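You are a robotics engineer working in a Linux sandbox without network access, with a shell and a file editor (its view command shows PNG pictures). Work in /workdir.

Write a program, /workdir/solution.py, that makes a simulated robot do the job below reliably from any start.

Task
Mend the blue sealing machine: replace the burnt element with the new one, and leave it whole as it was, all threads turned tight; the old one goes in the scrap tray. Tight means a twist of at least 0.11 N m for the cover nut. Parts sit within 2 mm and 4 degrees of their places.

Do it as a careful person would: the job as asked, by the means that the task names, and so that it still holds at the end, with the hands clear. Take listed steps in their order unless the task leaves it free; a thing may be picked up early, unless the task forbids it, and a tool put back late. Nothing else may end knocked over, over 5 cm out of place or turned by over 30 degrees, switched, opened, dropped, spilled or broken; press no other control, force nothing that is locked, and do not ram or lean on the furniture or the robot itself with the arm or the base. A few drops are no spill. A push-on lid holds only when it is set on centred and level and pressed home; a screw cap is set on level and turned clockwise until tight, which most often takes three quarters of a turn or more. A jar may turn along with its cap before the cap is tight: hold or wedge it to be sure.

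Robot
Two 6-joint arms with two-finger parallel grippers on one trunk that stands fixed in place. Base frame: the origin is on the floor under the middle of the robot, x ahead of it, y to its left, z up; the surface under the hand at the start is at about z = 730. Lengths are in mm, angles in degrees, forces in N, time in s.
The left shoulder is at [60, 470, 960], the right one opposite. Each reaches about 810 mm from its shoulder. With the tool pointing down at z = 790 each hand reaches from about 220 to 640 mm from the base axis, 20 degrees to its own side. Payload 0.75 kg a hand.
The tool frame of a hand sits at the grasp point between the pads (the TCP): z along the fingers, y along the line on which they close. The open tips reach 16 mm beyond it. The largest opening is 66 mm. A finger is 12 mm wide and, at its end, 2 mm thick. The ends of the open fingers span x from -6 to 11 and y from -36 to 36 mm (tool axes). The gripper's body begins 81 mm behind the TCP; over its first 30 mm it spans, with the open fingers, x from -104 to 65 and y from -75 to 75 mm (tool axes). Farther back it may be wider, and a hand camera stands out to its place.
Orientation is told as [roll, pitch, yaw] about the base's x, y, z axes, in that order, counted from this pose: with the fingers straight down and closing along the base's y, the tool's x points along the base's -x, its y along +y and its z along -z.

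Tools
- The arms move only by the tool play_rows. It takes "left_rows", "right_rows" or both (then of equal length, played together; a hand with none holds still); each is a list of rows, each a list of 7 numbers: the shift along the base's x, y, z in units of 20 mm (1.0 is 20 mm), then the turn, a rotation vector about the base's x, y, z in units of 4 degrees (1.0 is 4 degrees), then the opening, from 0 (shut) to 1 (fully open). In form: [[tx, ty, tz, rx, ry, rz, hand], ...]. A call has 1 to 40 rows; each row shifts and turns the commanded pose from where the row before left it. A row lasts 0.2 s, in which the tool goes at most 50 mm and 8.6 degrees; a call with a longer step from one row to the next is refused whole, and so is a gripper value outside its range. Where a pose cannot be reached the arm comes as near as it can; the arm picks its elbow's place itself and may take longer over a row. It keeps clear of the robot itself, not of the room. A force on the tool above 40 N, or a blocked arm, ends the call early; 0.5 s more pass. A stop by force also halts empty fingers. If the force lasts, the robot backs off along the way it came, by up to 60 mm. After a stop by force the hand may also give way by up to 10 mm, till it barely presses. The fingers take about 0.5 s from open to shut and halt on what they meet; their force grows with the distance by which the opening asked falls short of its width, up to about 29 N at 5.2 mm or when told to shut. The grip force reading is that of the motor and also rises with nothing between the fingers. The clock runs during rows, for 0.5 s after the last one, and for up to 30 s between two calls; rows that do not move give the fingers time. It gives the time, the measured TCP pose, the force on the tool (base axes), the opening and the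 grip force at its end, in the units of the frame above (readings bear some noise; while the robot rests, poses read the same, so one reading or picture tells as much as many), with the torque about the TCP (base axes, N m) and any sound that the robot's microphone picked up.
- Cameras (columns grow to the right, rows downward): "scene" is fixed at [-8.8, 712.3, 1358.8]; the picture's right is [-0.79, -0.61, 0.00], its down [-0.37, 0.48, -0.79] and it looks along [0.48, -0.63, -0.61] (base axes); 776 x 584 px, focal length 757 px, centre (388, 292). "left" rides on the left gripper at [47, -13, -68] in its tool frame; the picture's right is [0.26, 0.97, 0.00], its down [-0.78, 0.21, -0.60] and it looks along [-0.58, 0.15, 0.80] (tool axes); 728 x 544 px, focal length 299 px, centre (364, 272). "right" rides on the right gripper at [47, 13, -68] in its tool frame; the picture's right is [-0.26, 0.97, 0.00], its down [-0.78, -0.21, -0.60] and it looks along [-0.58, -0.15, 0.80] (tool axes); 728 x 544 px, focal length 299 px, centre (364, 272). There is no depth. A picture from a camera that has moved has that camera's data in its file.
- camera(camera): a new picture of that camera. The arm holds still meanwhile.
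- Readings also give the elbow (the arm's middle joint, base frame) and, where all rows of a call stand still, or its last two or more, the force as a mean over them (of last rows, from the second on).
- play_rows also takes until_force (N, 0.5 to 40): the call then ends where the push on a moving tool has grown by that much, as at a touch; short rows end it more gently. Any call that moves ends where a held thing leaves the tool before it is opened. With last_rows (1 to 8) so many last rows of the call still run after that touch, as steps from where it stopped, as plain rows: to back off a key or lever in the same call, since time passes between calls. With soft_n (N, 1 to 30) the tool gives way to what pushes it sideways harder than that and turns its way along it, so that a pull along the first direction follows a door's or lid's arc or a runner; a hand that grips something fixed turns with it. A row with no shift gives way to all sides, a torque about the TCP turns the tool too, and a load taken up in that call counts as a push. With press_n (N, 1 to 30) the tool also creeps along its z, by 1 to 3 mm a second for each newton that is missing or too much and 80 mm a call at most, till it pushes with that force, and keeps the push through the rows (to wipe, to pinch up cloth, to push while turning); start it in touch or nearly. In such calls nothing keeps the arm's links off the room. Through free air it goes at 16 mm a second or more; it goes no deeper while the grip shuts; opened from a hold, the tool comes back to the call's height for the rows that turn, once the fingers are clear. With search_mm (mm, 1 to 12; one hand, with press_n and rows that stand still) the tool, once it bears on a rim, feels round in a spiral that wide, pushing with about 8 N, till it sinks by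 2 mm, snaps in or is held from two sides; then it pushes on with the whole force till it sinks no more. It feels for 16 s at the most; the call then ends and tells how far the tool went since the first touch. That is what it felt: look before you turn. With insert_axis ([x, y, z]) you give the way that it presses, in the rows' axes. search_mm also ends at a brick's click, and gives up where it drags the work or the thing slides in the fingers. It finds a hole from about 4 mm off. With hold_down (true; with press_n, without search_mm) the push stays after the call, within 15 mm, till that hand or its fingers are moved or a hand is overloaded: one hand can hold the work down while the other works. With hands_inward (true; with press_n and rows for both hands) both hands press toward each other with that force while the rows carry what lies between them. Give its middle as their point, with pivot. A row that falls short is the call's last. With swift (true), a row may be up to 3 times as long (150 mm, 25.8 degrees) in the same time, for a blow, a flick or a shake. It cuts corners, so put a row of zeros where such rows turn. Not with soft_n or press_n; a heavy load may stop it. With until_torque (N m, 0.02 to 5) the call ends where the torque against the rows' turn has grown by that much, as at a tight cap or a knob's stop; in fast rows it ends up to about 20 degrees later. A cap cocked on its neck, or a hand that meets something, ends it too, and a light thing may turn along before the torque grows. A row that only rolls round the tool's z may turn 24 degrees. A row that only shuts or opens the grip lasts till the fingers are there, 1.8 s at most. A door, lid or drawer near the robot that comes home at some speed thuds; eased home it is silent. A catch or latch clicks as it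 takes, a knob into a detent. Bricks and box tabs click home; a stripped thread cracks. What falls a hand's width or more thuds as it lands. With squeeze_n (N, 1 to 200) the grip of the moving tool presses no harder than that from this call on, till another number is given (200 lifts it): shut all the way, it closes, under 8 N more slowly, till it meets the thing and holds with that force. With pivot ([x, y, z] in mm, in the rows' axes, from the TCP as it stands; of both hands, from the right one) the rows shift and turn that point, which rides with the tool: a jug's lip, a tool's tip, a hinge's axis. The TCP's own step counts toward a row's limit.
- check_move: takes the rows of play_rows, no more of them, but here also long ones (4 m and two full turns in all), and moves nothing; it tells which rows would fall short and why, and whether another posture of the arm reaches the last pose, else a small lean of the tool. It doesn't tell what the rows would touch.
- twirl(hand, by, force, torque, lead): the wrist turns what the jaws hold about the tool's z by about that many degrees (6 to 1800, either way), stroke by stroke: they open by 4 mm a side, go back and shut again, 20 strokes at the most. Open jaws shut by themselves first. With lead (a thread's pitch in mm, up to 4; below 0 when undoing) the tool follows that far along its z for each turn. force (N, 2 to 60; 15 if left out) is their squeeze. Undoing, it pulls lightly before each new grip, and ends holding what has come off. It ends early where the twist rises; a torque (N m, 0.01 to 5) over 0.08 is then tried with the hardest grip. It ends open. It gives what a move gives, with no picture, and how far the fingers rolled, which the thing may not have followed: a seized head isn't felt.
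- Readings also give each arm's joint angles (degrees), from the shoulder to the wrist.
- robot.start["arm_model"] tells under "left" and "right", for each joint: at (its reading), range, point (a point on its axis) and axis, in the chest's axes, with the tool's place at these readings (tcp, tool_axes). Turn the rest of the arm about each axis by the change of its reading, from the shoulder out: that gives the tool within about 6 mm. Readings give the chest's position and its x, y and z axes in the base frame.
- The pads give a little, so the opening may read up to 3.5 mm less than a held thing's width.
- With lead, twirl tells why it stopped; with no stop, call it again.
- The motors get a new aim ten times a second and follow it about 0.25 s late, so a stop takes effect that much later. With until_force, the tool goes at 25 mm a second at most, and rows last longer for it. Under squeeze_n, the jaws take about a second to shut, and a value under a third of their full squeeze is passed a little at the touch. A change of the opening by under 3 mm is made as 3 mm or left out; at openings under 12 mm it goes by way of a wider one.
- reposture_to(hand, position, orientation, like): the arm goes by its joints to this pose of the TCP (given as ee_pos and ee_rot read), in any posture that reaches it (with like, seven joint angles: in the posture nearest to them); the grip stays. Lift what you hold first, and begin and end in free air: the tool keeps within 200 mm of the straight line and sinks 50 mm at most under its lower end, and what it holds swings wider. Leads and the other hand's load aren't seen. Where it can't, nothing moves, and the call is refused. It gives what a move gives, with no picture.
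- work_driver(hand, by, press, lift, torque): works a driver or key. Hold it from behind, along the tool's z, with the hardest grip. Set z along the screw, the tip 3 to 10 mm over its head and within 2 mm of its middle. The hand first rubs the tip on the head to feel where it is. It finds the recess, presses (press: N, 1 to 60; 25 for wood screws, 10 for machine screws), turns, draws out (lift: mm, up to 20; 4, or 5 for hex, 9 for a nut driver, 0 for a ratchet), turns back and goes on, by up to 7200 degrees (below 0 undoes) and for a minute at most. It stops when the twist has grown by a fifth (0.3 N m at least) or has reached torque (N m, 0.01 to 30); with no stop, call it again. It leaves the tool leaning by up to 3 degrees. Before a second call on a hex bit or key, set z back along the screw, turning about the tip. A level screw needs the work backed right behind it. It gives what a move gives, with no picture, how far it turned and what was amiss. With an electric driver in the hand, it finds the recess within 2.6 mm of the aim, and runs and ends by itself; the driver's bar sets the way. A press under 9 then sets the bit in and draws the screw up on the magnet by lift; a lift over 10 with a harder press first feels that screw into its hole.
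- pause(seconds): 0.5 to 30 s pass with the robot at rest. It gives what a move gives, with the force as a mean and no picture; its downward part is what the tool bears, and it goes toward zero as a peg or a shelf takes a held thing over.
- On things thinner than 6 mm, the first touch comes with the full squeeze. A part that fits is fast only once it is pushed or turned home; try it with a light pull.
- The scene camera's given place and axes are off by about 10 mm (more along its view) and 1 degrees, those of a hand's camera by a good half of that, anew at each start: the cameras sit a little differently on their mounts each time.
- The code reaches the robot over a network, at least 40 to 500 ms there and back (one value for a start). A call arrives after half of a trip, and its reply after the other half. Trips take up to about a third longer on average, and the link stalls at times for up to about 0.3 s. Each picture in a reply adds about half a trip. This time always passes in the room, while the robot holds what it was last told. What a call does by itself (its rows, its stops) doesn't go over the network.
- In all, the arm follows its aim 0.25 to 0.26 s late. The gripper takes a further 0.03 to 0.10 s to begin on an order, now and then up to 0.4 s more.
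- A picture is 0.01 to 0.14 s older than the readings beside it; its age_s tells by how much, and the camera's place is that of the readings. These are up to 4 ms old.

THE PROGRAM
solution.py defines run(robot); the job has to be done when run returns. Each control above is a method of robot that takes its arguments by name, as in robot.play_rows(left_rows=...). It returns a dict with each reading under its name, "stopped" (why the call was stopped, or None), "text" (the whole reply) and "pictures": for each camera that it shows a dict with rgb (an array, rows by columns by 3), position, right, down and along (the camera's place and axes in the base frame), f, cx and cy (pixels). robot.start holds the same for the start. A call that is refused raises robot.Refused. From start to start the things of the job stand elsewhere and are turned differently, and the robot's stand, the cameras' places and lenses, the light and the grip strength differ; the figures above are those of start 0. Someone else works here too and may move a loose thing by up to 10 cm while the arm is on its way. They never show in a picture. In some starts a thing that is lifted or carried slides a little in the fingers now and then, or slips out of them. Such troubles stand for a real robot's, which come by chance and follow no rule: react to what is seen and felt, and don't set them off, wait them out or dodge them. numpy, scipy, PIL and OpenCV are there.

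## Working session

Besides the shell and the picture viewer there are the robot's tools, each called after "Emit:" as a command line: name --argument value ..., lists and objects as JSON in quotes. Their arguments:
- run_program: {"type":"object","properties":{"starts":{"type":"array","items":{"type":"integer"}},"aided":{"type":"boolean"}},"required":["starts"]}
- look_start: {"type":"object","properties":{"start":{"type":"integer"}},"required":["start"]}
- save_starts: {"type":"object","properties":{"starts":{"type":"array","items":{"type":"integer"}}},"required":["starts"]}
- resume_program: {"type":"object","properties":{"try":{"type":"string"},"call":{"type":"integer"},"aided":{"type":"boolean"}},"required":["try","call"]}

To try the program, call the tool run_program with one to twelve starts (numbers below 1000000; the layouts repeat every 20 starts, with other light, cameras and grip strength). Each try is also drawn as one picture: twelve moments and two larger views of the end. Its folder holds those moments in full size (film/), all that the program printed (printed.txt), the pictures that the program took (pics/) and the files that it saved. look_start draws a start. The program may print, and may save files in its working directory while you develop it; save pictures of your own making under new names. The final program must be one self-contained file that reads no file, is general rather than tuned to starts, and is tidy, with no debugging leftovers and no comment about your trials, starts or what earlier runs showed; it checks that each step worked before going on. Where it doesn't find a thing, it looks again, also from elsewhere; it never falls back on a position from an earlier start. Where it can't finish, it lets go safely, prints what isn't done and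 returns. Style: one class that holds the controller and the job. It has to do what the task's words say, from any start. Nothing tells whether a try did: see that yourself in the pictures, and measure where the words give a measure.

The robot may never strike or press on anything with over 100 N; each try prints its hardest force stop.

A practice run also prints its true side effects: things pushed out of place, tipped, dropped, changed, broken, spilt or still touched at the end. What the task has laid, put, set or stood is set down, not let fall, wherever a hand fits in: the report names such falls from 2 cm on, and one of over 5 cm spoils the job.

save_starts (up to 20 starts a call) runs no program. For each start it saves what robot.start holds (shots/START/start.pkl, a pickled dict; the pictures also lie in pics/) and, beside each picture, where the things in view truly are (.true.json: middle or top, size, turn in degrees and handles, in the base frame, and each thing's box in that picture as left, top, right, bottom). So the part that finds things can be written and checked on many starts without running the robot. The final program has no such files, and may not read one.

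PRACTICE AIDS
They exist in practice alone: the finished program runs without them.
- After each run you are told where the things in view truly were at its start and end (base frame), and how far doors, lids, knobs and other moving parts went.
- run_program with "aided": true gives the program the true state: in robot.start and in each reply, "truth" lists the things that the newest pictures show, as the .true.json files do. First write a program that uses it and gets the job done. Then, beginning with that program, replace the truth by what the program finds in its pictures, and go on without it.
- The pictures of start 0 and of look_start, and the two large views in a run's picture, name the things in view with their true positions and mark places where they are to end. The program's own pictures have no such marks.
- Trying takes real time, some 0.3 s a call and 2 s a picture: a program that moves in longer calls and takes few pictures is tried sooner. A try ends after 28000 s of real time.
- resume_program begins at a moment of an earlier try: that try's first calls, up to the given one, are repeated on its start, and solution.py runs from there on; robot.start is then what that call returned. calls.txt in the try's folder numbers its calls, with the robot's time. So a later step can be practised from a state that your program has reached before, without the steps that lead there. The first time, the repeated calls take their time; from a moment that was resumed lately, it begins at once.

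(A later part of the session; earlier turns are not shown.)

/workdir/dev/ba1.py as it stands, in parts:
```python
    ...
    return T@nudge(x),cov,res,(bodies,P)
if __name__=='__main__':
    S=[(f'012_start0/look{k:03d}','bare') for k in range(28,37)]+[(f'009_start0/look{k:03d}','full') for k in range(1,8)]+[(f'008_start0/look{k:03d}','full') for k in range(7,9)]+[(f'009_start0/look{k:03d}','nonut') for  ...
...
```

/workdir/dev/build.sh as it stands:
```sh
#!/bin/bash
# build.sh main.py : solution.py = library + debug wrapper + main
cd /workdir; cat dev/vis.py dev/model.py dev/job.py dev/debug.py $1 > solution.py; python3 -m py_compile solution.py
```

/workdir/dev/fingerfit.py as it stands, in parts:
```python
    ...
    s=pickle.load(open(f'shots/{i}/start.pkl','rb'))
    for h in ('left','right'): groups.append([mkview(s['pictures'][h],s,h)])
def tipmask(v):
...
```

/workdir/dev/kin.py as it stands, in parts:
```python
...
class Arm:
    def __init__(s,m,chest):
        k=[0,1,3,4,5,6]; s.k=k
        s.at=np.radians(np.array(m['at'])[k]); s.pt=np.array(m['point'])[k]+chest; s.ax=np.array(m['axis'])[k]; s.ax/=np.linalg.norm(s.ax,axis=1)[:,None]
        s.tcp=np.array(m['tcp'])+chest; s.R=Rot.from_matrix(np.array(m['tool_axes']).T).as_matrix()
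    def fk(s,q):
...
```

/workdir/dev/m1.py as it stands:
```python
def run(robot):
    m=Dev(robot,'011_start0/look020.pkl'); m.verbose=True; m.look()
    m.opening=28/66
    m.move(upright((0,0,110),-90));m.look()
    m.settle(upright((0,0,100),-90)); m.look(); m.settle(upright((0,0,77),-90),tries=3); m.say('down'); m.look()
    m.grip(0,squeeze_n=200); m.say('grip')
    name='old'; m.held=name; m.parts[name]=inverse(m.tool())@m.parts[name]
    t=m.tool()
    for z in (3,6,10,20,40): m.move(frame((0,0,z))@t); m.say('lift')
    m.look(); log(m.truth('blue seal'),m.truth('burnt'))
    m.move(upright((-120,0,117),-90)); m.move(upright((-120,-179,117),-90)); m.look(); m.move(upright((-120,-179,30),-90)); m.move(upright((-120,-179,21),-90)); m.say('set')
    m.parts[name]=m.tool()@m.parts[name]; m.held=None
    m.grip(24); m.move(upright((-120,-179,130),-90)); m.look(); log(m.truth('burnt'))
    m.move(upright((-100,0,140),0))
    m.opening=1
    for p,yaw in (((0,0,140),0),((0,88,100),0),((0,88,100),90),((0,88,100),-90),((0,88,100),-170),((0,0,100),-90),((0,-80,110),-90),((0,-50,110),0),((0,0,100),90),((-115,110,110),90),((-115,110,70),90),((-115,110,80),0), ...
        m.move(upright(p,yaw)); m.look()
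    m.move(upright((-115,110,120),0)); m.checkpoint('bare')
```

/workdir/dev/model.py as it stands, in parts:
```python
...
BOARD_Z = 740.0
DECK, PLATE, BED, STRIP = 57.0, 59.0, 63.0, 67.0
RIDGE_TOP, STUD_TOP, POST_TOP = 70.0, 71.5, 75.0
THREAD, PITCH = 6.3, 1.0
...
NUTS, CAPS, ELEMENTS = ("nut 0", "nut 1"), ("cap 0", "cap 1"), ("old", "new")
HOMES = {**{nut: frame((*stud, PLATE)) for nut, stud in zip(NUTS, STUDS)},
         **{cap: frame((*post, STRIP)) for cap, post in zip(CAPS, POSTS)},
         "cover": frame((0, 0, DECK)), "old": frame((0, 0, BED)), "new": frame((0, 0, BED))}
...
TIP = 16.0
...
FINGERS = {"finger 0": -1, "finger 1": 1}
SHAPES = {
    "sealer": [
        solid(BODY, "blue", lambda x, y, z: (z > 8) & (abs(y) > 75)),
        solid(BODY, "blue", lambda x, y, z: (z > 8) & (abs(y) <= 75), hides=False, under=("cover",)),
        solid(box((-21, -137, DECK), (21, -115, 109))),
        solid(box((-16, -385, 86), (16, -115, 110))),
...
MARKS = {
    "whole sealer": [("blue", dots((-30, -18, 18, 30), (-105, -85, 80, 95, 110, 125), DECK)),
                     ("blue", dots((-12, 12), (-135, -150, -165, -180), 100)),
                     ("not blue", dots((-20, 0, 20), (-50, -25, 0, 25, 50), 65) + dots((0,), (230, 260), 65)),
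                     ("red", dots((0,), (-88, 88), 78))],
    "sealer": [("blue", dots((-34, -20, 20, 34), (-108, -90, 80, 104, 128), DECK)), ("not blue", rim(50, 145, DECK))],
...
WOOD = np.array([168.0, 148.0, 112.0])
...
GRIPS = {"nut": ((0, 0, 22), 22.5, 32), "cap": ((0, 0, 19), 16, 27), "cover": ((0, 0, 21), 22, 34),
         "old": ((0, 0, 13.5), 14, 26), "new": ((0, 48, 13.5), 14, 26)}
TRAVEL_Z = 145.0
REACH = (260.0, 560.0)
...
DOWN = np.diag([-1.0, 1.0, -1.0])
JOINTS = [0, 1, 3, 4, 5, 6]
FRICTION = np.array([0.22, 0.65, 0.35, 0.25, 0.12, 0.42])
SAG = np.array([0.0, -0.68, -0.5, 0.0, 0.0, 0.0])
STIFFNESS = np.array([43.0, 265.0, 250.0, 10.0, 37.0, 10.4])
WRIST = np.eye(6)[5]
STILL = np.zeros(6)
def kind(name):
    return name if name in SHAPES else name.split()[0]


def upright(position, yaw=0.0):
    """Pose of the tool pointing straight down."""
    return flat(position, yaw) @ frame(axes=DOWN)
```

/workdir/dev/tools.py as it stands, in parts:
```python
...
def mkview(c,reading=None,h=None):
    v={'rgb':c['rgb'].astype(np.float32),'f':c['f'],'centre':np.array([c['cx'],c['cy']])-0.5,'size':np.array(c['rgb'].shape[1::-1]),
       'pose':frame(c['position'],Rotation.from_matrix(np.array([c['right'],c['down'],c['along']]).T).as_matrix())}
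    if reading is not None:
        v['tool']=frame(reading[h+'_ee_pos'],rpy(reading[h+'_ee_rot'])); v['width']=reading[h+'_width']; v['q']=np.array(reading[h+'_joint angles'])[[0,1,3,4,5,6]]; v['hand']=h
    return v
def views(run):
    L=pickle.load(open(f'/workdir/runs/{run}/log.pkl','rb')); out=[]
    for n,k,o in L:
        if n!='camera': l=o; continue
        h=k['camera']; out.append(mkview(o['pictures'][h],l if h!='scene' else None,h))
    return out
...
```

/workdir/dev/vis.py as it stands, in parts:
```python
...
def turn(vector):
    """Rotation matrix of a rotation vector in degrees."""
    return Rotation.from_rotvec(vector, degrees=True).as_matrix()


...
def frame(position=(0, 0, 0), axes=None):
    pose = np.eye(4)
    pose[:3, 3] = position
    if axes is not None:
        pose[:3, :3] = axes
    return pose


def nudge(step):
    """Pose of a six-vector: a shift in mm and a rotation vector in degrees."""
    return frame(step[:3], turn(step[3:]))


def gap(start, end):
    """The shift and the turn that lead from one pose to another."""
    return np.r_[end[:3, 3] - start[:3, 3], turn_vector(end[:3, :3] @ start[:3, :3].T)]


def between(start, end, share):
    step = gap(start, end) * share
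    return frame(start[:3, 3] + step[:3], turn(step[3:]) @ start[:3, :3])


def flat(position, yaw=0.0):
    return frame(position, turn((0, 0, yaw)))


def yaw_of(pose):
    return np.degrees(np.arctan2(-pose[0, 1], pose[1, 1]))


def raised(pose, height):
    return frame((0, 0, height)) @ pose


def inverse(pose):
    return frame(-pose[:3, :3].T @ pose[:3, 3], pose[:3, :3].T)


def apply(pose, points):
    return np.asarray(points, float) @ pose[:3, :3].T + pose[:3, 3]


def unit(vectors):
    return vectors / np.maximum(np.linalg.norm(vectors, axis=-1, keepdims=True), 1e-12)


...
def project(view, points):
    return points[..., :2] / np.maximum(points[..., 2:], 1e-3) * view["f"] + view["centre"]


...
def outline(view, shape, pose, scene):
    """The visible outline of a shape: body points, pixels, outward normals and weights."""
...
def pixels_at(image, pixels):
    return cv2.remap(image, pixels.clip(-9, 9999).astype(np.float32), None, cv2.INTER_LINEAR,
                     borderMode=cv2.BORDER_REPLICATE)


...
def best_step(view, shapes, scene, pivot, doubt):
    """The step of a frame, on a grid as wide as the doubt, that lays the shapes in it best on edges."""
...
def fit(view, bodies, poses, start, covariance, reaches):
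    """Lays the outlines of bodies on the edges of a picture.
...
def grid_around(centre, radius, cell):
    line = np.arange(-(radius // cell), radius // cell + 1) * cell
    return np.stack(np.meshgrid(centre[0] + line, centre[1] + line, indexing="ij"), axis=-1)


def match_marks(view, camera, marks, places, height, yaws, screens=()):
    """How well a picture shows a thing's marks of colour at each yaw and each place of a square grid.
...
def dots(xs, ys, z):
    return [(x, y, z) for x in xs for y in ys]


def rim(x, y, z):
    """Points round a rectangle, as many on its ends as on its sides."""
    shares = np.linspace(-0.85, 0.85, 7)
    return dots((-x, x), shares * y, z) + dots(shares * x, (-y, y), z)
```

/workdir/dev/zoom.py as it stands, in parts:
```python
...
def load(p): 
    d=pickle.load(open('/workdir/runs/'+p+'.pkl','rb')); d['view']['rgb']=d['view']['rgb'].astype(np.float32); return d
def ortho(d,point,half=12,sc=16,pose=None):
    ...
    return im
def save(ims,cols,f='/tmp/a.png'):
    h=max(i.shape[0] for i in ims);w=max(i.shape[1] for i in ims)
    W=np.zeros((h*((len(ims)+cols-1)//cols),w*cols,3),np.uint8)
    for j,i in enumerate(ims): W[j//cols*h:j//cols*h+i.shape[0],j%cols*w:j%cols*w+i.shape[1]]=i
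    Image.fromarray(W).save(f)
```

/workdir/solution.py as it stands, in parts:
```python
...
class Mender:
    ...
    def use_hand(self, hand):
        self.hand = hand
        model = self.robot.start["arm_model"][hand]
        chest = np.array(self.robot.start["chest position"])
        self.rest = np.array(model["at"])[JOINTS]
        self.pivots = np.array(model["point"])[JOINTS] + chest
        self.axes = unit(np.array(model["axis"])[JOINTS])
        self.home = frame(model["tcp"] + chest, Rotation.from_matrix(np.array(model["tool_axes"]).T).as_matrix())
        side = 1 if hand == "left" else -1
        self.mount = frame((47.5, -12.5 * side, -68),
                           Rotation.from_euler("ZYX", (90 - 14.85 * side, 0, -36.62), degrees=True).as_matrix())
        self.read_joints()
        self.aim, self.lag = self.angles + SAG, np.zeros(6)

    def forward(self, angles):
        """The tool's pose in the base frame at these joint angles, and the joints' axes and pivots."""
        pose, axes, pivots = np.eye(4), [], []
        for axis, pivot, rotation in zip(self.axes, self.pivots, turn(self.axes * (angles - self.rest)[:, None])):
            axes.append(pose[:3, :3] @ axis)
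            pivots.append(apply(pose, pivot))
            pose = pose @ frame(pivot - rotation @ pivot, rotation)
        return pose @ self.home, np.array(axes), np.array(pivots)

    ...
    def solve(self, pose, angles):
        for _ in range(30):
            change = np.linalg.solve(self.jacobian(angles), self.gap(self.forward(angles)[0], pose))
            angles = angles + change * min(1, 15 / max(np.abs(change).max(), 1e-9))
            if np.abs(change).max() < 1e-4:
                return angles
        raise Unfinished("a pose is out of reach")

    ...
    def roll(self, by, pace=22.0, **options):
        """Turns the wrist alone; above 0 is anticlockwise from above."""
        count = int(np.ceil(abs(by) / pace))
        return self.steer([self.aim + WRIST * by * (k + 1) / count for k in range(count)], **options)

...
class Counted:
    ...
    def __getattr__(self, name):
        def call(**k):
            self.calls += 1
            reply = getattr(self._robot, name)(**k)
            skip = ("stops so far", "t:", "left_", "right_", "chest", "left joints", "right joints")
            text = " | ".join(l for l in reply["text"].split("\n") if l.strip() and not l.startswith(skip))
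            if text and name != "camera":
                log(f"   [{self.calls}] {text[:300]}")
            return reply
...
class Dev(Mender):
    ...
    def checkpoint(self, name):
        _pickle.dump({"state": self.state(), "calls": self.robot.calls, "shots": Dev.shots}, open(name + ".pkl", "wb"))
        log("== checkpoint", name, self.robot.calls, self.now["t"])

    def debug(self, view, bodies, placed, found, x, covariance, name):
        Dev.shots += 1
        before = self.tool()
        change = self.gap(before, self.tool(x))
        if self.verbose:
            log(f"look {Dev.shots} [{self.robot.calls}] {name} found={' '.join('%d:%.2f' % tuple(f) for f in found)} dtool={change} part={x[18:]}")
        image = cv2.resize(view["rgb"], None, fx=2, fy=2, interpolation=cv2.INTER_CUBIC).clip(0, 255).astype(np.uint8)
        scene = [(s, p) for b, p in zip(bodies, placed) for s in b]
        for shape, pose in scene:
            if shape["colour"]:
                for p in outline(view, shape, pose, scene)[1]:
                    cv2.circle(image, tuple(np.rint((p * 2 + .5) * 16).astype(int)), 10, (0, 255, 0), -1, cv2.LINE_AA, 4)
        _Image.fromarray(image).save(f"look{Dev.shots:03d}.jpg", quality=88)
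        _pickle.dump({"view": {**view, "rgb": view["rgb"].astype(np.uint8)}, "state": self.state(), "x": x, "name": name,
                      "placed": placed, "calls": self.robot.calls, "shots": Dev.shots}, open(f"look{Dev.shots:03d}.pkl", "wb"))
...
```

```bash
cd /workdir/dev && cat >> model.py <<'E'


def finger_points():
    """Points over the outside of one finger."""
    return np.vstack([corners[:4] + share * (corners[4:] - corners[:4])
                      for corners in (FINGER_END, FINGER_ROOT) for share in np.linspace(0, 1, 9)])


PALM = np.array(dots(np.linspace(-104, 65, 12), np.linspace(-75, 75, 11), -81))
FOOTPRINTS = {"sealer": (40, 135), "nut": (12, 12), "cap": (8, 8), "cover": (38, 70), "old": (7, 98),
              "new": (7, 98), "tray": (40, 125)}

# How far a body may be from where it is believed to be: mm along, and degrees about, its own axes.
LEVEL = (0, 0, 1.2, 0.3, 0.3, 0)
SLID = (2.5, 2.5, 0, 0, 0, 1.0)
LOOSE = {"nut": (3, 3, 0.3, 0, 0, 0), "cap": (3, 3, 0.3, 0, 0, 0), "cover": (3, 3, 0.3, 0, 0, 1.5),
         "old": (3, 3, 1, 0, 0, 1.5), "new": (3, 3, 1, 0, 0, 1.5), "tray": (4, 4, 0.3, 0, 0, 2)}
HELD = {"nut": (2, 0.5, 1.5, 0, 0, 0), "cap": (2, 0.5, 1.5, 0, 0, 0), "cover": (0.5, 2, 1, 1, 0.3, 0.5),
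        "new": (0.5, 2, 1, 1, 0.3, 0.5)}
LOOKOUTS = [(-90, 60), (-10, 240), (-110, -330), (-110, -130), (-110, 260), (70, 100), (70, -150)]
E
cat > job.py <<'E'


class Mender:
    """Replaces the sealer's element with one arm, guided by that arm's hand camera.

    Poses form a tree: each body has a pose in its carrier, which is the board, the sealer or the tool.
    """

    def __init__(self, robot):
        self.robot = robot
        self.now = dict(robot.start)
        self.opening = 66.0
        self.offsets = np.zeros(6)
        self.gains = np.ones(3, np.float32)
        self.level = np.eye(4)
        self.poses = {"board": np.eye(4), "sealer": np.eye(4)}
        self.carriers = {"sealer": "board", "camera": "tool", **dict.fromkeys(FINGERS, "tool")}
        for name in (*NUTS, *CAPS, "cover", "old"):
            self.poses[name], self.carriers[name] = HOMES[name], "sealer"

    # ---- where things are ----

    def layout(self, steps=None):
        """The poses of the tool and of all bodies in the board's frame, each after its trial step."""
        steps = steps or {}
        local = {name: pose @ nudge(steps[name]) if name in steps else pose for name, pose in self.poses.items()}
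        tool = self.forward(self.angles + self.offsets + steps.get("joints", 0))[0]
        placed = {"board": np.eye(4), "tool": inverse(local["board"]) @ tool}
        for name, carrier in self.carriers.items():
            placed[name] = placed[carrier] @ local[name]
        return placed

    def where(self, name):
        return self.layout()[name]

    def attach(self, name, carrier, pose=None):
        pose = self.where(name) if pose is None else pose
        self.poses[name], self.carriers[name] = inverse(self.where(carrier)) @ pose, carrier

    def bodies(self):
        return [name for name in self.carriers if name != "camera"]

    def holding(self):
        return next((name for name in HOMES if self.carriers.get(name) == "tool"), None)

    def over(self, point, yaw=0.0):
        """The tool pointing down at a point of the sealer's frame."""
        return self.where("sealer") @ upright(point, yaw)

    # ---- the arm ----

    def use_hand(self, hand):
        self.hand, self.spin = hand, 1 if hand == "left" else -1
        model = self.robot.start["arm_model"][hand]
        chest = np.array(self.robot.start["chest position"])
        self.rest = np.array(model["at"])[JOINTS]
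        self.pivots = np.array(model["point"])[JOINTS] + chest
        self.axes = unit(np.array(model["axis"])[JOINTS])
        self.home = frame(model["tcp"] + chest, Rotation.from_matrix(np.array(model["tool_axes"]).T).as_matrix())
        mount = Rotation.from_euler("ZYX", (90 - 14.85 * self.spin, 0, -36.62), degrees=True)
        self.poses["camera"] = frame((47.5, -12.5 * self.spin, -68), mount.as_matrix())
        self.read()
        self.aim, self.lag = self.angles + SAG, STILL

    def forward(self, angles):
        """The tool's pose in the base frame at these joint angles, and the joints' axes and pivots."""
        pose, axes, pivots = np.eye(4), [], []
        for axis, pivot, rotation in zip(self.axes, self.pivots, turn(self.axes * (angles - self.rest)[:, None])):
            axes.append(pose[:3, :3] @ axis)
            pivots.append(apply(pose, pivot))
            pose = pose @ frame(pivot - rotation @ pivot, rotation)
        return pose @ self.home, np.array(axes), np.array(pivots)

    def jacobian(self, angles):
        pose, axes, pivots = self.forward(angles)
        return np.vstack([np.radians(np.cross(axes, pose[:3, 3] - pivots).T), axes.T])

    def solve(self, pose, angles):
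        for _ in range(60):
            change = np.linalg.solve(self.jacobian(angles), gap(self.forward(angles)[0], pose))
            angles = angles + change * min(1, 15 / max(np.abs(change).max(), 1e-9))
            if np.abs(change).max() < 1e-4:
                return angles
        raise RuntimeError("a pose is out of reach")

    def angles_for(self, pose, near):
        """The joint readings at which the tool truly has this pose on the board."""
        angles = self.solve(self.poses["board"] @ pose, near + self.offsets) - self.offsets
        return angles - WRIST * 360 * np.round(angles[5] / 360)

    def radius(self, places):
        """Level distance of places on the board from the shoulder."""
        return np.linalg.norm(places[..., :2] - apply(inverse(self.poses["board"]), self.pivots[0])[:2], axis=-1)

    def within_reach(self, pose):
        shoulder = apply(inverse(self.poses["board"]), self.pivots[0])
        radius = self.radius(pose[:3, 3])
        return frame((pose[:3, 3] - shoulder) * (1, 1, 0) * (np.clip(radius, *REACH) / radius - 1)) @ pose

    def sense(self, reading):
        return self.now[f"{self.hand}_{reading}"]

    def read(self):
        axes = Rotation.from_euler("xyz", self.sense("ee_rot"), degrees=True).as_matrix() @ DOWN
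        self.angles = self.solve(frame(self.sense("ee_pos"), axes), np.array(self.sense("joint angles"))[JOINTS])
        for finger, side in FINGERS.items():
            self.poses[finger] = frame((0, side * self.sense("width") / 2, 0))

    def steer(self, aims, rest=2, **options):
        """Commands these joint angles, a row each; tells why the robot stopped, if it did."""
        poses = [self.forward(aim)[0] for aim in [self.aim, *aims]]
        steps = [gap(a, b) for a, b in zip(poses, poses[1:])] + [STILL] * rest
        rows = [[*(step / (20, 20, 20, 4, 4, 4)).tolist(), self.opening / 66] for step in steps]
        bias, self.aim = self.aim - self.angles - self.lag, [self.aim, *aims][-1]
        for first in range(0, len(rows), 40):
            self.now.update(self.robot.play_rows(**{self.hand + "_rows": rows[first:first + 40]}, **options))
            self.read()
            if self.now["stopped"]:
                self.aim, bias = self.angles, SAG
                break
        self.lag = np.clip(self.aim - self.angles - bias, -FRICTION, FRICTION)
        return self.now["stopped"]

    def follow(self, path, **options):
        """Drives the joints along a path, leading each one by its dead band."""
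        bias, lag, aims = self.aim - self.angles - self.lag, self.lag, []
        for last, angles in zip([self.angles, *path], path):
            change = angles - last
            lag = lag + (np.sign(change) * FRICTION - lag) * np.minimum(np.abs(change) / 0.06, 1)
            aims.append(angles + bias + lag)
        stopped = self.steer(aims, **options)
        if not stopped:
            self.lag = np.clip(lag + path[-1] - self.angles, -FRICTION, FRICTION)
        return stopped

    def path_through(self, poses, pace):
        """Joint angles for straight moves of the tool through poses, at most about pace mm a row."""
        path, start = [self.angles], self.where("tool")
        for pose in poses:
            first = end = path[-1]
            for share in (0.25, 0.5, 0.75, 1.0):
                end = self.angles_for(between(start, pose, share), end)
            if abs(end[5]) > 172:
                end[5] = np.sign(end[5]) * 172
            step = gap(start, pose)
            swing = abs(end[0] - first[0]) + abs(end[5] - first[5]) + np.linalg.norm(step[3:5])
            count = int(np.ceil(1.4 * max(np.linalg.norm(step[:3]) / pace, swing / 6.5, 0.1)))
            for t in np.arange(1, count + 1) / count:
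                share = t - np.sin(2 * np.pi * t) / (4 * np.pi)
                angles = self.angles_for(between(start, pose, share), path[-1])
                path.append(np.r_[angles[:5], first[5] + share * (end[5] - first[5])])
            start = pose
        return path[1:]

    def move(self, *poses, pace=25.0):
        """A move through free air."""
        stopped = self.follow(self.path_through(poses, pace))
        self.aim = self.angles + SAG + np.clip(self.aim - self.angles - SAG, -FRICTION - 0.2, FRICTION + 0.2)
        if stopped:
            raise RuntimeError(f"a move was stopped: {stopped}")

    def reach(self, pose, pace=3.0, **options):
        """A move that may meet something: the soft joints then press by what is left of the way."""
        return self.follow(self.path_through([pose], pace), **options)

    def press(self, force):
        """Leads the joints so that the tool pushes down with about this force; 0 lets it rest."""
        lead = self.jacobian(self.angles)[2] * -force * np.degrees(1) ** 2 / 1000 / STIFFNESS
        return self.steer([self.angles + SAG + lead])

    def roll(self, by, pace=22.0, **options):
        """Turns the wrist alone; above 0 is anticlockwise from above."""
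        count = int(np.ceil(abs(by) / pace))
        return self.steer([self.aim + WRIST * self.spin * by * (k + 1) / count for k in range(count)], **options)

    def settle(self, pose, within=0.6, height=1.0, tries=6):
        for _ in range(tries):
            miss = gap(self.where("tool"), pose)
            if np.linalg.norm(miss[:2]) < within and abs(miss[2]) < height and np.abs(miss[3:]).max() < within:
                return
            self.move(pose)

    def travel(self, pose, opening=None):
        """Goes up, across above everything on the board, and down to a pose."""
        start = self.where("tool")
        if np.linalg.norm(gap(start, pose) * (1, 1, 0, 1, 1, 1)) < 12 and opening is None:
            return self.move(pose)
        up, across = (raised(end, max(TRAVEL_Z - end[2, 3], 0)) for end in (start, pose))
        if opening is not None and opening != self.opening:
            if start[2, 3] < TRAVEL_Z - 15:
                self.move(up)
            self.opening = opening
        self.move(up, across, pose)

    def grip(self, opening, squeeze=None):
        self.opening = opening
        self.steer([], rest=3, **({"squeeze_n": squeeze} if squeeze else {}))

    def clearance(self, pose, opening, but):
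        """The least distance between the hand at a pose and the bodies round it."""
        finger = finger_points() + (0, opening / 2, 0)
        points, layout = apply(pose, np.vstack([PALM, finger, finger * (1, -1, 1)])), self.layout()
        return min((apply(inverse(layout[name]), points) @ shape["planes"][:, :3].T + shape["planes"][:, 3]).max(1).min()
                   for name in self.bodies() if name != but and self.carriers[name] != "tool"
                   for shape in SHAPES[kind(name)] if shape["hides"])

    # ---- seeing ----

    def picture(self, camera=None):
        camera = camera or self.hand
        return self.as_view(self.robot.camera(camera=camera)["pictures"][camera])

    def as_view(self, picture):
        axes = Rotation.from_matrix(np.array([picture[key] for key in ("right", "down", "along")]).T).as_matrix()
        rgb = picture["rgb"].astype(np.float32) * self.gains
        return {"rgb": rgb, "soft": cv2.GaussianBlur(rgb, (0, 0), 1.2), "pose": frame(picture["position"], axes),
                "f": picture["f"], "centre": np.array([picture["cx"], picture["cy"]]) - 0.5,
                "size": np.array(rgb.shape[1::-1])}

    def owner(self, name, doubts):
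        """The doubted pose that a body's outline tells about, if any."""
        if name in doubts:
            return name
        if name in FINGERS:
            return "camera" if "camera" in doubts else None
        return "sealer" if self.carriers[name] == "sealer" and "sealer" in doubts else None

    def shapes(self, name, wanted):
        """A body's shapes; those whose outlines are not wanted, or are covered, only hide others."""
        mounted = {part for part, carrier in self.carriers.items() if carrier == "sealer"}
        if name != "sealer" and name not in mounted:
            mounted = set()
        return [shape if wanted and not mounted.intersection(shape["under"]) else {**shape, "colour": None}
                for shape in SHAPES[kind(name)]]

    def fit_view(self, view, doubts, covariance=None, reaches=(6, 4, 3)):
        """Steps for the doubted poses that fit a hand picture, their covariance, and the share of outline found."""
        names = self.bodies()
        owners = [self.owner(name, doubts) for name in names]
        bodies = [self.shapes(name, owner) for name, owner in zip(names, owners)]

        def poses(x, which=names):
            layout = self.layout(dict(zip(doubts, x.reshape(-1, 6))))
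            back = inverse(layout["camera"])
            return [back @ layout[name] for name in which]

        start = np.zeros((len(doubts), 6))
        for index, name in enumerate(doubts):
            if name in names:
                placed = poses(start)
                scene = [(shape, pose) for body, pose in zip(bodies, placed) for shape in body]
                own = [(shape, pose) for body, pose, owner in zip(bodies, placed, owners) if owner == name
                       for shape in body if shape["colour"]]
                start[index] = best_step(view, own, scene, placed[names.index(name)], doubts[name])
        if covariance is None:
            covariance = np.diag(np.maximum(np.ravel(list(doubts.values())), 1e-3) ** 2)
        x, covariance, lengths = fit(view, bodies, poses, start.ravel(), covariance, reaches)
        shares = {}
        for name in doubts:
            expected, found = lengths[[owner == name for owner in owners]].sum(0)
            shares[name] = found / max(expected, 40 if name == "sealer" else 12)
        self.debug(view, doubts, bodies, poses(x), x, covariance, shares, lengths)
        return dict(zip(doubts, x.reshape(-1, 6))), covariance, shares

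    def debug(self, *arguments):
        pass

    def look(self, name="sealer", doubt=None, view=None):
        """Corrects the poses of the sealer and of one body from a hand picture; tells whether that body shows."""
        doubts = {"board": LEVEL, "sealer": SLID}
        if name != "sealer" or doubt:
            doubts[name] = doubt or (HELD if self.carriers[name] == "tool" else LOOSE)[kind(name)]
        self.poses["board"] = self.level
        steps, _, shares = self.fit_view(view or self.picture(), doubts)
        self.shown = {body for body, share in shares.items() if share > 0.45}
        for body in self.shown | ({"board"} if self.shown else set()):
            self.poses[body] = self.poses[body] @ nudge(steps[body])
        return name in self.shown

    def spacing(self, places, but):
        """Level distance of places from the nearest of the other things."""
        layout, points = self.layout(), np.dstack([places, np.zeros(places.shape[:2])])
        return np.min([(np.abs(apply(inverse(layout[name]), points)[..., :2]) - FOOTPRINTS[kind(name)]).max(-1)
                       for name in self.bodies() if name not in but and self.carriers[name] != "tool"], axis=0)

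    def match(self, view, marks, places, height, yaws):
        layout = self.layout()
        screens = [(shape, inverse(layout["camera"]) @ layout[finger]) for finger in FINGERS for shape in SHAPES[finger]]
        return match_marks(view, layout["camera"], marks, places, height, yaws, screens)

    def spot(self, name, view, centre, radius):
        """The best match of a loose thing round a place, as its score and its pose."""
        places = grid_around(centre, radius, 2.0 if name in ELEMENTS or kind(name) in ("nut", "cap") else 3.0)
        yaws = [0] if kind(name) in ("nut", "cap") else np.arange(-90, 90, 2)
        if name == "sealer":
            yaws = yaw_of(self.where(name)) + np.arange(-44, 45, 2)
        riders = [other for other in self.carriers if name == "sealer" and self.carriers[other] == name]
        vacant = self.spacing(places, (name, "tray", *riders)) > 0 if name != "sealer" else 1
        best = (0.0, None)
        for height in (0, 14) if name == "new" else (0,):
            scores = self.match(view, MARKS[kind(name)], places, height, yaws) * vacant
            k, i, j = np.unravel_index(np.argmax(scores), scores.shape)
            if scores[k, i, j] > best[0]:
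                best = (scores[k, i, j], flat((*places[i, j], height), yaws[k]))
        self.debug_spot(name, view, best)
        return best

    def debug_spot(self, *arguments):
        pass

    def view_from(self, place, height):
        """A picture with open fingers from above a place on the board."""
        self.travel(self.within_reach(upright((place[0] + 10, place[1], height), yaw_of(self.where("sealer")))), 66.0)
        return self.picture()

    def lookouts(self):
        return apply(self.where("sealer"), [(x, y, 0) for x, y in LOOKOUTS])

    def locate(self, name):
        """Finds a loose thing: first where it was, then all over the board."""
        if name in self.carriers:
            pose = self.where(name)
            if self.look(name, view=self.view_from(pose[:3, 3], TRAVEL_Z if name != "tray" else 190)):
                return
        places = [self.where(name)[:3, 3]] if name in self.carriers else []
        for place in [*places, *self.lookouts()]:
            view = self.view_from(place, 220)
            score, pose = self.spot(name, view, self.where("tool")[:3, 3], 260)
            if score > 0.5:
                view = self.view_from(pose[:3, 3], 190 if name in ("sealer", "tray") else TRAVEL_Z)
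                score, pose = self.spot(name, view, pose[:3, 3], 60)
            if score > 0.6:
                self.attach(name, "board", pose)
                if self.look(name, view=view):
                    return
        raise RuntimeError(f"the {name} was not found")

    def find_room(self, name):
        """A bare place on the board where a part can be set down and taken up again."""
        half, yaw = np.array(FOOTPRINTS[kind(name)]), yaw_of(self.where("sealer"))
        x, y = half + (10, 10) if name == "cover" else (22, 26)
        marks = [("wood", dots(np.linspace(-x, x, 9), np.linspace(-y, y, 13), 0))]
        lookouts = self.lookouts()[1 if name == "cover" else 0:]
        for lookout in lookouts[self.radius(lookouts) < REACH[1]]:
            view = self.view_from(lookout, 220)
            self.look(view=view)
            places = grid_around(lookout, 150, 3.0)
            good = self.match(view, marks, places, 0, [yaw])[0] > 0.93
            good &= (self.radius(places) > REACH[0]) & (self.radius(places) < REACH[1])
            room = np.min([self.spacing(places + apply(flat((0, 0, 0), yaw), corner)[:2], [name])
                           for corner in rim(*half, 0)], axis=0)
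            good &= room > 20
            nearest = np.argsort(np.linalg.norm(places[good] - lookout[:2], axis=1))
            for place in places[good][nearest]:
                pose = flat((*place, 0), yaw)
                if self.clearance(self.grasps(name, pose)[0], GRIPS[kind(name)][2], name) > 8:
                    return pose
        raise RuntimeError(f"there is no room for the {name}")

    def sight_sealer(self, view, centre, radius):
        """A rough pose of the whole sealer in the base frame, or None."""
        places, yaws = grid_around(centre, radius, 4.0), np.arange(0, 360, 3)
        scores = match_marks(view, view["pose"], MARKS["whole sealer"], places, BOARD_Z, yaws)
        k, i, j = np.unravel_index(np.argmax(scores), scores.shape)
        return scores[k, i, j], flat((*places[i, j], BOARD_Z), yaws[k])

    def calibrate(self):
        """Finds the sealer, and learns the joints' offsets and the camera's mount from several looks at it."""
        score, self.poses["board"] = self.sight_sealer(self.picture("scene"), (400, 0), 400)
        hand, idle = ("left", "right") if self.poses["board"][1, 3] > 0 else ("right", "left")
        self.use_hand(idle)
        self.move(inverse(self.poses["board"]) @ upright((330, 470 * self.spin, 1040)))
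        self.use_hand(hand)
        self.move(upright((10, 0, 210)))
        view = self.picture()
        score, seen = self.sight_sealer(view, self.poses["board"][:3, 3], 80)
        self.poses["board"] = frame(seen[:3, 3], self.poses["board"][:3, :3])
        tool = inverse(self.poses["camera"])
        fingers = [(SHAPES[finger][0], tool @ self.poses[finger]) for finger in FINGERS]
        step = best_step(view, fingers, [], tool, (4, 4, 8, 0, 0, 0))
        self.poses["camera"] = nudge(-step) @ self.poses["camera"]
        doubts = {"joints": (1.5, 1.5, 1.5, 3, 3, 3), "camera": (4, 4, 6, 0.4, 0.4, 0.4),
                  "board": (25, 25, 5, 0.3, 0.3, 5), "cover": (0.7, 0.7, 0, 0, 0, 0.4), "sealer": STILL}
        covariance = np.diag(np.maximum(np.ravel(list(doubts.values())), 1e-3) ** 2)
        reaches = (30, 24, 16, 10, 6, 4, 3)
        for stand in (None, (0, 0, 150, 0, 66), (0, -20, 150, 80, 30), (-10, 0, 150, 170, 50), (0, 40, 140, -90, 20),
                      (-50, 110, 160, -40, 66), (-50, -90, 160, 20, 40), (0, 0, 130, 0, 66)):
            if stand:
                before, self.opening = self.angles, stand[4]
                self.move(upright(stand[:3], stand[3]))
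                covariance[:6, :6] += np.eye(6) * (0.02 + 0.006 * np.abs(self.angles - before)[:5].max()) ** 2
                view, reaches = self.picture(), (16, 10, 6, 4, 3, 3)
            steps, covariance, shares = self.fit_view(view, doubts, covariance, reaches)
            self.offsets = self.offsets + steps.pop("joints")
            for name, step in steps.items():
                self.poses[name] = self.poses[name] @ nudge(step)
            if not stand:
                beside = apply(inverse(self.where("camera")), dots((-70, -60, 80, 90), range(-60, 160, 10), 0))
                wood = np.median(pixels_at(view["soft"], project(view, beside)[None])[0], axis=0)
                self.gains = (WOOD / wood / np.mean(WOOD / wood)).astype(np.float32)
        self.level = self.poses["board"]

    # ---- handling parts ----

    def grasps(self, name, pose):
        """The tool poses that grip a part lying at this pose, the handiest first."""
        point = GRIPS[kind(name)][0]
        if kind(name) in ("nut", "cap"):
            yaw = yaw_of(self.where("sealer"))
            return [upright(apply(pose, point), yaw + extra) for extra in (0, -90, 90, -45, 45, 180)]
        return [flat(pose[:3, 3], yaw_of(pose) + extra) @ upright(point, -90) for extra in (0, 180)]

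    def best_grasp(self, name, pose):
        """Which grasp to use: the first that has room and keeps the wrist off its stops."""
        def merit(grasp):
            wrist = self.angles_for(grasp, self.angles * (1 - WRIST))[5]
            return min(self.clearance(grasp, GRIPS[kind(name)][2], name), 2.5) - 100 * (abs(wrist) > 165)
        return int(np.argmax([merit(grasp) for grasp in self.grasps(name, pose)]))

    def pick(self, name):
        _, width, opening = GRIPS[kind(name)]
        mounted = self.carriers[name] == "sealer"
        self.locate("sealer" if mounted else name)
        which = self.best_grasp(name, self.where(name))

        def grasp():
            return self.grasps(name, self.where(name))[which]

        self.travel(raised(grasp(), 25), opening)
        for height in (14, 0):
            if not self.look("sealer" if mounted else name):
                raise RuntimeError(f"the {name} is not where it was")
            self.settle(raised(grasp(), height), within=0.8 if height else 1.2, tries=3)
        self.look("sealer" if mounted else name)
        pose = self.where(name)
        self.grip(0, 200)
        if not width - 3.5 < self.sense("width") < width + 1.5:
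            raise RuntimeError(f"the fingers missed the {name}")
        tool = self.where("tool")
        self.attach(name, "tool", flat(pose[:3, 3], yaw_of(tool) + (0 if kind(name) in ("nut", "cap") else 90)))
        self.poses[name][1, 3] = 0
        self.move(*(raised(tool, height) for height in (4, 9, 16)), pace=3)
        self.check_hold()

    def check_hold(self):
        name = self.holding()
        if name and self.sense("width") < GRIPS[kind(name)][1] - 4:
            self.attach(name, "board", flat(self.where(name)[:3, 3] * (1, 1, 0), yaw_of(self.where(name))))
            raise RuntimeError(f"the {name} slipped out of the fingers")

    def carrying(self, name, pose):
        """The tool pose that brings the held part to a pose."""
        return pose @ inverse(self.poses[name])

    def put(self, name, pose):
        tool = self.carrying(name, pose)
        tool = raised(tool, max(pose[2, 3] + TIP - tool[2, 3], 0))
        self.travel(raised(tool, 10))
        self.settle(raised(tool, 6), within=2, height=1.5, tries=2)
        self.check_hold()
        self.reach(raised(tool, -2))
        if gap(tool, self.where("tool"))[2] > 4:
            raise RuntimeError(f"something is in the way of the {name}")
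        self.release(name, "board", pose)

    def release(self, name, carrier, pose):
        self.press(0)
        self.grip(GRIPS[kind(name)][2])
        self.attach(name, carrier, pose)
        self.move(raised(self.where("tool"), 22), pace=8)

    def park(self, name):
        room = self.find_room(name)
        self.pick(name)
        self.put(name, room)
        self.look(name)

    def scrap(self):
        self.locate("tray")
        self.pick("old")
        self.put("old", self.where("tray") @ frame((0, 0, 4)))
        self.locate("old")

    # ---- the nuts ----

    def nut_rise(self, name):
        return self.poses[name][2, 3] - PLATE

    def nut_grasp(self, name, wrist=None):
        """The tool on a nut's axis, its tips clear of the ridge, at a wrist angle or square to the sealer."""
        pose = self.over((*HOMES[name][:2, 3], max(RIDGE_TOP + 1.3, self.poses[name][2, 3] + 6) + TIP))
        if wrist is None:
            return pose
        return pose @ flat((0, 0, 0), self.spin * (self.angles_for(pose, self.angles * (1 - WRIST))[5] - wrist))

    def check_nut(self, name):
        """Looks at a nut between the open fingers, and so at how high it stands."""
        self.roll(self.spin * (self.angles_for(self.nut_grasp(name), self.angles)[5] - self.angles[5]))
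        self.look(name, (0, 0, 1, 0, 0, 0))

    def stroke(self, name, way, squeeze, press):
        start = -165 * way * self.spin
        self.roll(self.spin * (start - self.angles[5]))
        self.settle(self.nut_grasp(name, start), tries=4)
        self.grip(0, squeeze)
        self.press(press)
        self.roll(330 * way)
        self.press(0)
        self.grip(30)

    def unscrew(self, name):
        self.locate("sealer")
        self.travel(raised(self.nut_grasp(name), 15), 34.0)
        self.look()
        self.settle(raised(self.nut_grasp(name), -4), tries=4)
        self.grip(0, 200)
        self.roll(60, pace=6)
        self.grip(26)
        self.move(self.nut_grasp(name))
        self.grip(30)
        for count in range(1, 11):
            self.stroke(name, 1, 8, 5)
            self.check_nut(name)
            if count >= 7 and self.nut_rise(name) > THREAD - 1:
                return
        raise RuntimeError(f"the {name} does not come loose")
E
cat > debug.py <<'E'


import os as _os
import pickle as _pickle
import traceback as _traceback
from PIL import Image as _Image
np.set_printoptions(precision=2, suppress=True, linewidth=200)
_log = None


def log(*a):
    global _log
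    _log = _log or open("log.txt", "w", buffering=1)
    print(*a, file=_log)


class Counted:
    def __init__(self, robot, calls=0):
        self._robot, self.calls, self.start, self.Refused = robot, calls, robot.start, robot.Refused
        self.truth = {}

    def __getattr__(self, name):
        def call(**k):
            self.calls += 1
            reply = getattr(self._robot, name)(**k)
            if reply.get("truth"):
                self.truth = reply["truth"]
            skip = ("stops so far", "t:", "left_", "right_", "chest", "left joints", "right joints")
            text = " | ".join(l for l in reply["text"].split("\n") if l.strip() and not l.startswith(skip))
            if text and name != "camera":
                log(f"   [{self.calls}] {text[:300]}")
            return reply
        return call


def draw(view, bodies, placed, scale=2):
    image = cv2.resize(view["rgb"], None, fx=scale, fy=scale, interpolation=cv2.INTER_CUBIC).clip(0, 255).astype(np.uint8)
    scene = [(s, p) for b, p in zip(bodies, placed) for s in b]
    for shape, pose in scene:
        if shape["colour"]:
            for p in outline(view, shape, pose, scene)[1]:
                cv2.circle(image, tuple(np.rint(((p + .5) * scale - .5) * 16).astype(int)), 10, (0, 255, 0), -1, cv2.LINE_AA, 4)
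    return image


class Dev(Mender):
    shots = 0
    trace = False

    def __init__(self, robot, state=None):
        if state is None:
            super().__init__(Counted(robot))
        else:
            d = _pickle.load(open("/workdir/runs/" + state + ".pkl", "rb"))
            self.__dict__.update(d["state"])
            self.robot = Counted(robot, d.get("calls", 0))
            Dev.shots = d.get("shots", 0)

    def truth(self, name):
        return [t["centre"] + [t["yaw"], t["tilt"]] for t in self.robot.truth if name in t["name"] and "yaw" in t and "centre" in t]

    def say(self, tag=""):
        tool = self.where("tool")
        rel = inverse(self.where("sealer")) @ tool
        log(f"{tag} [{self.robot.calls}] t={self.now['t']} p={rel[:3, 3]} yaw={yaw_of(rel):.1f} tilt={np.degrees(rel[:2, 2])} F={self.sense('contact_force')} M={self.sense('moment')} w={self.sense('width')} g={self.sense('gripper_force')}")

    def steer(self, aims, rest=2, **options):
        stopped = super().steer(aims, rest, **options)
        if "sealer" in self.poses and hasattr(self, "angles"):
            self.say("      .")
        return stopped

    def state(self):
        state = {k: v for k, v in self.__dict__.items() if k not in ("robot", "now")}
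        state["now"] = {k: v for k, v in self.now.items() if k not in ("pictures", "truth")}
        return state

    def dump(self, name, **more):
        _pickle.dump({"state": self.state(), "calls": self.robot.calls, "shots": Dev.shots, **more}, open(name + ".pkl", "wb"))

    def checkpoint(self, name):
        self.dump(name)
        log("== checkpoint", name, self.robot.calls, self.now["t"])

    def keep(self, view, **more):
        Dev.shots += 1
        slim = {k: v for k, v in view.items() if k not in ("rgb", "soft")}
        jpg = cv2.imencode(".jpg", view["rgb"].clip(0, 255).astype(np.uint8), [cv2.IMWRITE_JPEG_QUALITY, 96, cv2.IMWRITE_JPEG_SAMPLING_FACTOR, cv2.IMWRITE_JPEG_SAMPLING_FACTOR_444])[1]
        self.dump(f"look{Dev.shots:03d}", view=slim, jpg=jpg, truth=self.robot.truth, **more)

    def debug(self, view, doubts, bodies, placed, x, covariance, shares, lengths):
        self.keep(view, doubts=doubts, x=x, placed=placed)
        steps = x.reshape(-1, 6)
        log(f"look {Dev.shots} [{self.robot.calls}]", " ".join(f"{n}:{shares[n]:.2f}{s[np.array(doubts[n]) > 0]}" for n, s in zip(doubts, steps)), f"len={lengths[:, 0].sum():.0f}")

    def debug_spot(self, name, view, best):
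        self.keep(view, spot=(name, best))
        log(f"spot {Dev.shots} [{self.robot.calls}] {name} {best[0]:.2f}", best[1] is not None and (best[1][:3, 3], yaw_of(best[1])))

    def do(self, steps):
        for step, *arguments in steps:
            tag = "_".join([step, *arguments]).replace(" ", "")
            log("== step", tag)
            try:
                getattr(self, step)(*arguments)
            except Exception as error:
                log(_traceback.format_exc())
                print("FAILED", tag, repr(error))
                return False
            self.checkpoint(tag)
        return True
E
cat > lk.py <<'E'
# offline helper: load looks, redraw, refit
import sys, pickle, glob
for _f in ('vis','model','job','debug'): exec(open(f'/workdir/dev/{_f}.py').read())
from PIL import Image
def log(*a): print(*a)
def load(run,k):
    run=glob.glob(f'/workdir/runs/{run}')[0]
    d=pickle.load(open(f'{run}/look{k:03d}.pkl','rb'))
    rgb=cv2.imdecode(d['jpg'],1).astype(np.float32); d['view'].update(rgb=rgb,soft=cv2.GaussianBlur(rgb,(0,0),1.2))
    m=Mender.__new__(Mender); m.__dict__.update(d['state']); d['m']=m
    return d
def render(d,scale=1):
    m=d['m']
    if 'spot' in d:
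        name,(score,pose)=d['spot']
        im=draw(d['view'],[SHAPES[kind(name)]],[inverse(m.where('camera'))@pose],scale) if pose is not None else draw(d['view'],[],[],scale)
    else:
        im=draw(d['view'],[m.shapes(n,m.owner(n,d['doubts'])) for n in m.bodies()],d['placed'],scale)
    cv2.putText(im,str(d['shots']),(8,im.shape[0]-10),0,.8,(255,255,0),2)
    return im
def save(ims,cols,f='/tmp/a.png',sc=1):
    ims=[cv2.resize(i,None,fx=sc,fy=sc,interpolation=cv2.INTER_AREA) for i in ims] if sc!=1 else ims
    h=max(i.shape[0] for i in ims);w=max(i.shape[1] for i in ims)
    W=np.zeros((h*((len(ims)+cols-1)//cols),w*cols,3),np.uint8)
    for j,i in enumerate(ims): W[j//cols*h:j//cols*h+i.shape[0],j%cols*w:j%cols*w+i.shape[1]]=i
    Image.fromarray(W).save(f)
if __name__=='__main__':
    # lk.py cols scale [crop=x0,y0,x1,y1] run:k,k,k ...
    cols,sc=int(sys.argv[1]),float(sys.argv[2]); ims=[]; crop=None
    for a in sys.argv[3:]:
        if a.startswith('crop='): crop=list(map(int,a[5:].split(','))); continue
        run,ks=a.split(':')
        for k in ks.split(','):
            s=max(1,int(np.ceil(sc))); d=load(run,int(k)); im=render(d,s)
            if crop: im=im[crop[1]*s:crop[3]*s,crop[0]*s:crop[2]*s].copy(); cv2.putText(im,k,(8,im.shape[0]-10),0,.8,(255,255,0),2)
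            ims.append(im)
    save(ims,cols,sc=sc/s)
E
cat > /tmp/t1.py <<'E'
import sys; sys.path.insert(0,'/workdir/dev')
from lk import *
import json,time
for s in range(20):
    st=pickle.load(open(f'/workdir/shots/{s}/start.pkl','rb'))
    m=Mender.__new__(Mender); m.gains=np.ones(3,np.float32)
    t=time.time(); sc,p=m.sight_sealer(m.as_view(st['pictures']['scene']),(400,0),400)
    tr=[x['centre'] for x in json.load(open(f'/workdir/shots/{s}/pics/000_scene.true.json'))['things'] if 'non-stick' in x['name']]
    print(s,round(sc,2),p[:2,3]-tr[0][:2] if tr else p[:2,3],round(yaw_of(p)),round(time.time()-t,1))
E
python3 /tmp/t1.py; df -h /workdir | tail -1; du -sh /workdir/runs
```

```text
0 0.99 [ 0. -2.] 0 0.1
1 0.99 [-20.  28.] 0 0.1
2 0.97 [ 12. -18.] 3 0.1
3 0.94 [-28. -18.] -3 0.1
4 0.98 [20. 12.] 3 0.1
5 0.96 [-32.  26.] 3 0.1
6 0.96 [ 28. -30.] 0 0.1
7 0.9 [-18.   4.] 180 0.1
8 0.99 [  2. -48.] 0 0.1
9 0.98 [  4. -14.] 0 0.1
10 0.98 [10. -4.] 3 0.1
11 0.95 [ -4. -26.] 0 0.1
12 0.99 [-4. 14.] 3 0.1
13 0.89 [24. 30.] -3 0.1
14 0.99 [ 0. 26.] 3 0.1
15 0.98 [ 16. -14.] 0 0.1
16 0.97 [-8. 14.] 3 0.1
17 0.96 [  0. -38.] 0 0.1
18 0.96 [-6.  0.] 6 0.1
19 0.98 [-14.  48.] 3 0.1
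/dev/vda        252G  2.3G   79G   3% /
812M	/workdir/runs
```

```bash
cd /workdir/dev && python3 - <<'E'
s=open('job.py').read()
s=s.replace('''        self.move(upright((10, 0, 210)))
        view = self.picture()
        score, seen = self.sight_sealer(view, self.poses["board"][:3, 3], 80)
        self.poses["board"] = frame(seen[:3, 3], self.poses["board"][:3, :3])
''','''        self.move(upright((0, 0, 210), 0 if abs(yaw_of(self.poses["board"])) < 90 else 180))
        view = self.picture()
        score, self.poses["board"] = self.sight_sealer(view, self.poses["board"][:3, 3], 100)
''')
open('job.py','w').write(s)
E
cat > m2.py <<'E'
def run(robot):
    m=Dev(robot)
    m.do([("calibrate",),("locate","tray"),("locate","new"),("unscrew","nut 0"),("park","nut 0"),("unscrew","nut 1"),("park","nut 1"),("park","cover"),("park","cap 0"),("park","cap 1"),("scrap",)])
E
./build.sh dev/m2.py
```

```text
(no output)
```

Emit:
run_program --starts '[12,7]' --aided true

```text
start 12: the program ran to its end; ended at 454 s after 260 calls; force stops 0; side effects: none; picture: runs/013_start12/film.png
truly, at the start (base frame, mm): new element middle [265.0, 300.0, 756.0], turned -90.0 degrees; non-stick cover middle [380.0, 190.0, 803.0], turned -90.0 degrees; terminal cap middle [380.0, 278.0, 815.0], turned -90.0 degrees; terminal cap middle [380.0, 102.0, 815.0], turned -90.0 degrees; cover nut middle [352.0, 232.0, 807.0], turned -90.0 degrees; cover nut middle [408.0, 148.0, 807.0], turned -90.0 degrees; burnt element middle [380.0, 190.0, 805.0], turned -90.0 degrees; scrap tray top [260.0, 20.0, 744.0], turned -90.0 degrees; blue sealing machine middle [376.0, 190.0, 794.0], turned -90.0 degrees; sealer repair work board middle [305.0, 170.0,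 742.0], turned -90.0 degrees
truly, at the end (base frame, mm): new element middle [265.0, 300.0, 756.0], turned -90.0 degrees; non-stick cover middle [377.0, 191.0, 817.0], turned -90.0 degrees; terminal cap middle [380.0, 278.0, 815.0], turned -90.0 degrees; terminal cap middle [380.0, 102.0, 815.0], turned -90.0 degrees; cover nut middle [305.0, 250.0, 748.0], turned 99.0 degrees; cover nut middle [305.0, 295.0, 748.0], turned 101.0 degrees; burnt element middle [380.0, 190.0, 805.0], turned -90.0 degrees; scrap tray top [260.0, 20.0, 744.0], turned -90.0 degrees; blue sealing machine middle [375.0, 190.0, 794.0], turned -90.0 degrees; sealer repair work board middle [305.0, 170.0, 742.0], turned -90.0 degrees; scrap tray middle [260.0, 20.0, 751.0], turned -90.0 degrees; sealer repair leaflet middle [633.0, 169.0, 863.0], turned -91.0 degrees; sealing machine arm middle [380.0, -62.0, 843.0], turned to 178.0 degrees (shut 0.0, open 178.0)
truly, parts that move: sealing machine arm turns from 0 (shut) to 178 (open) degrees: 178 at the start, 178 to 178 on the way, 178 at the end; kitchen scale tare button slides from 0 (shut) to 2 (open) mm: -0 at the start, -0 to -0 on the way, -0 at the end
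FAILED park_cover RuntimeError('a move was stopped: stopped in row 4 (left hand): the held thing left the tool; the commanded pose is now the measured one')

start 7: the program ran to its end; ended at 662 s after 356 calls; force stops 0; side effects: none; picture: runs/013_start7/film.png
truly, at the start (base frame, mm): new element middle [315.0, -50.0, 756.0], turned -90.0 degrees; non-stick cover middle [430.0, -160.0, 803.0], turned -90.0 degrees; terminal cap middle [430.0, -72.0, 815.0], turned -90.0 degrees; terminal cap middle [430.0, -248.0, 815.0], turned -90.0 degrees; cover nut middle [402.0, -118.0, 807.0], turned -90.0 degrees; cover nut middle [458.0, -202.0, 807.0], turned -90.0 degrees; burnt element middle [430.0, -160.0, 805.0], turned -90.0 degrees; scrap tray top [310.0, -330.0, 744.0], turned -90.0 degrees; sealing machine arm middle [430.0, -412.0, 843.0], turned to 178.0 degrees (shut 0.0, open 178.0); blue sealing machine middle [426.0, -160.0, 794.0], turned -90.0 degrees; sealer repair work board middle [355.0, -180.0, 742.0], turned -90.0 degrees; scrap tray middle [310.0, -330.0, 751.0], turned -90.0 degrees; sealer repair leaflet middle [673.0, -128.0, 863.0], turned -95.0 degrees
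truly, at the end (base frame, mm): new element middle [315.0, -50.0, 756.0], turned -90.0 degrees; non-stick cover middle [325.0, -548.0, 746.0], turned -88.0 degrees; terminal cap middle [354.0, -101.0, 748.0], turned -89.0 degrees; terminal cap middle [354.0, -136.0, 748.0], turned 1.0 degrees; cover nut middle [278.0, -122.0, 748.0], turned 31.0 degrees; cover nut middle [277.0, -170.0, 748.0], turned 98.0 degrees; burnt element middle [310.0, -330.0, 746.0], turned -90.0 degrees; scrap tray top [310.0, -330.0, 744.0], turned -90.0 degrees; scrap tray middle [310.0, -330.0, 751.0], turned -90.0 degrees; sealing machine arm middle [434.0, -413.0, 843.0], turned to 178.0 degrees (shut 0.0, open 178.0); sealer repair work board middle [355.0, -180.0, 742.0], turned -90.0 degrees; blue sealing machine middle [422.0, -160.0, 794.0], turned -88.0 degrees; kitchen scale middle [600.0, 500.0, 769.0], turned -90.0 degrees; sealer repair leaflet middle [673.0, -128.0, 863.0], turned -95.0 degrees
truly, parts that move: sealing machine arm turns from 0 (shut) to 178 (open) degrees: 178 at the start, 178 to 178 on the way, 178 at the end; kitchen scale tare button slides from 0 (shut) to 2 (open) mm: -0 at the start, -0 to -0 on the way, -0 at the end
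```

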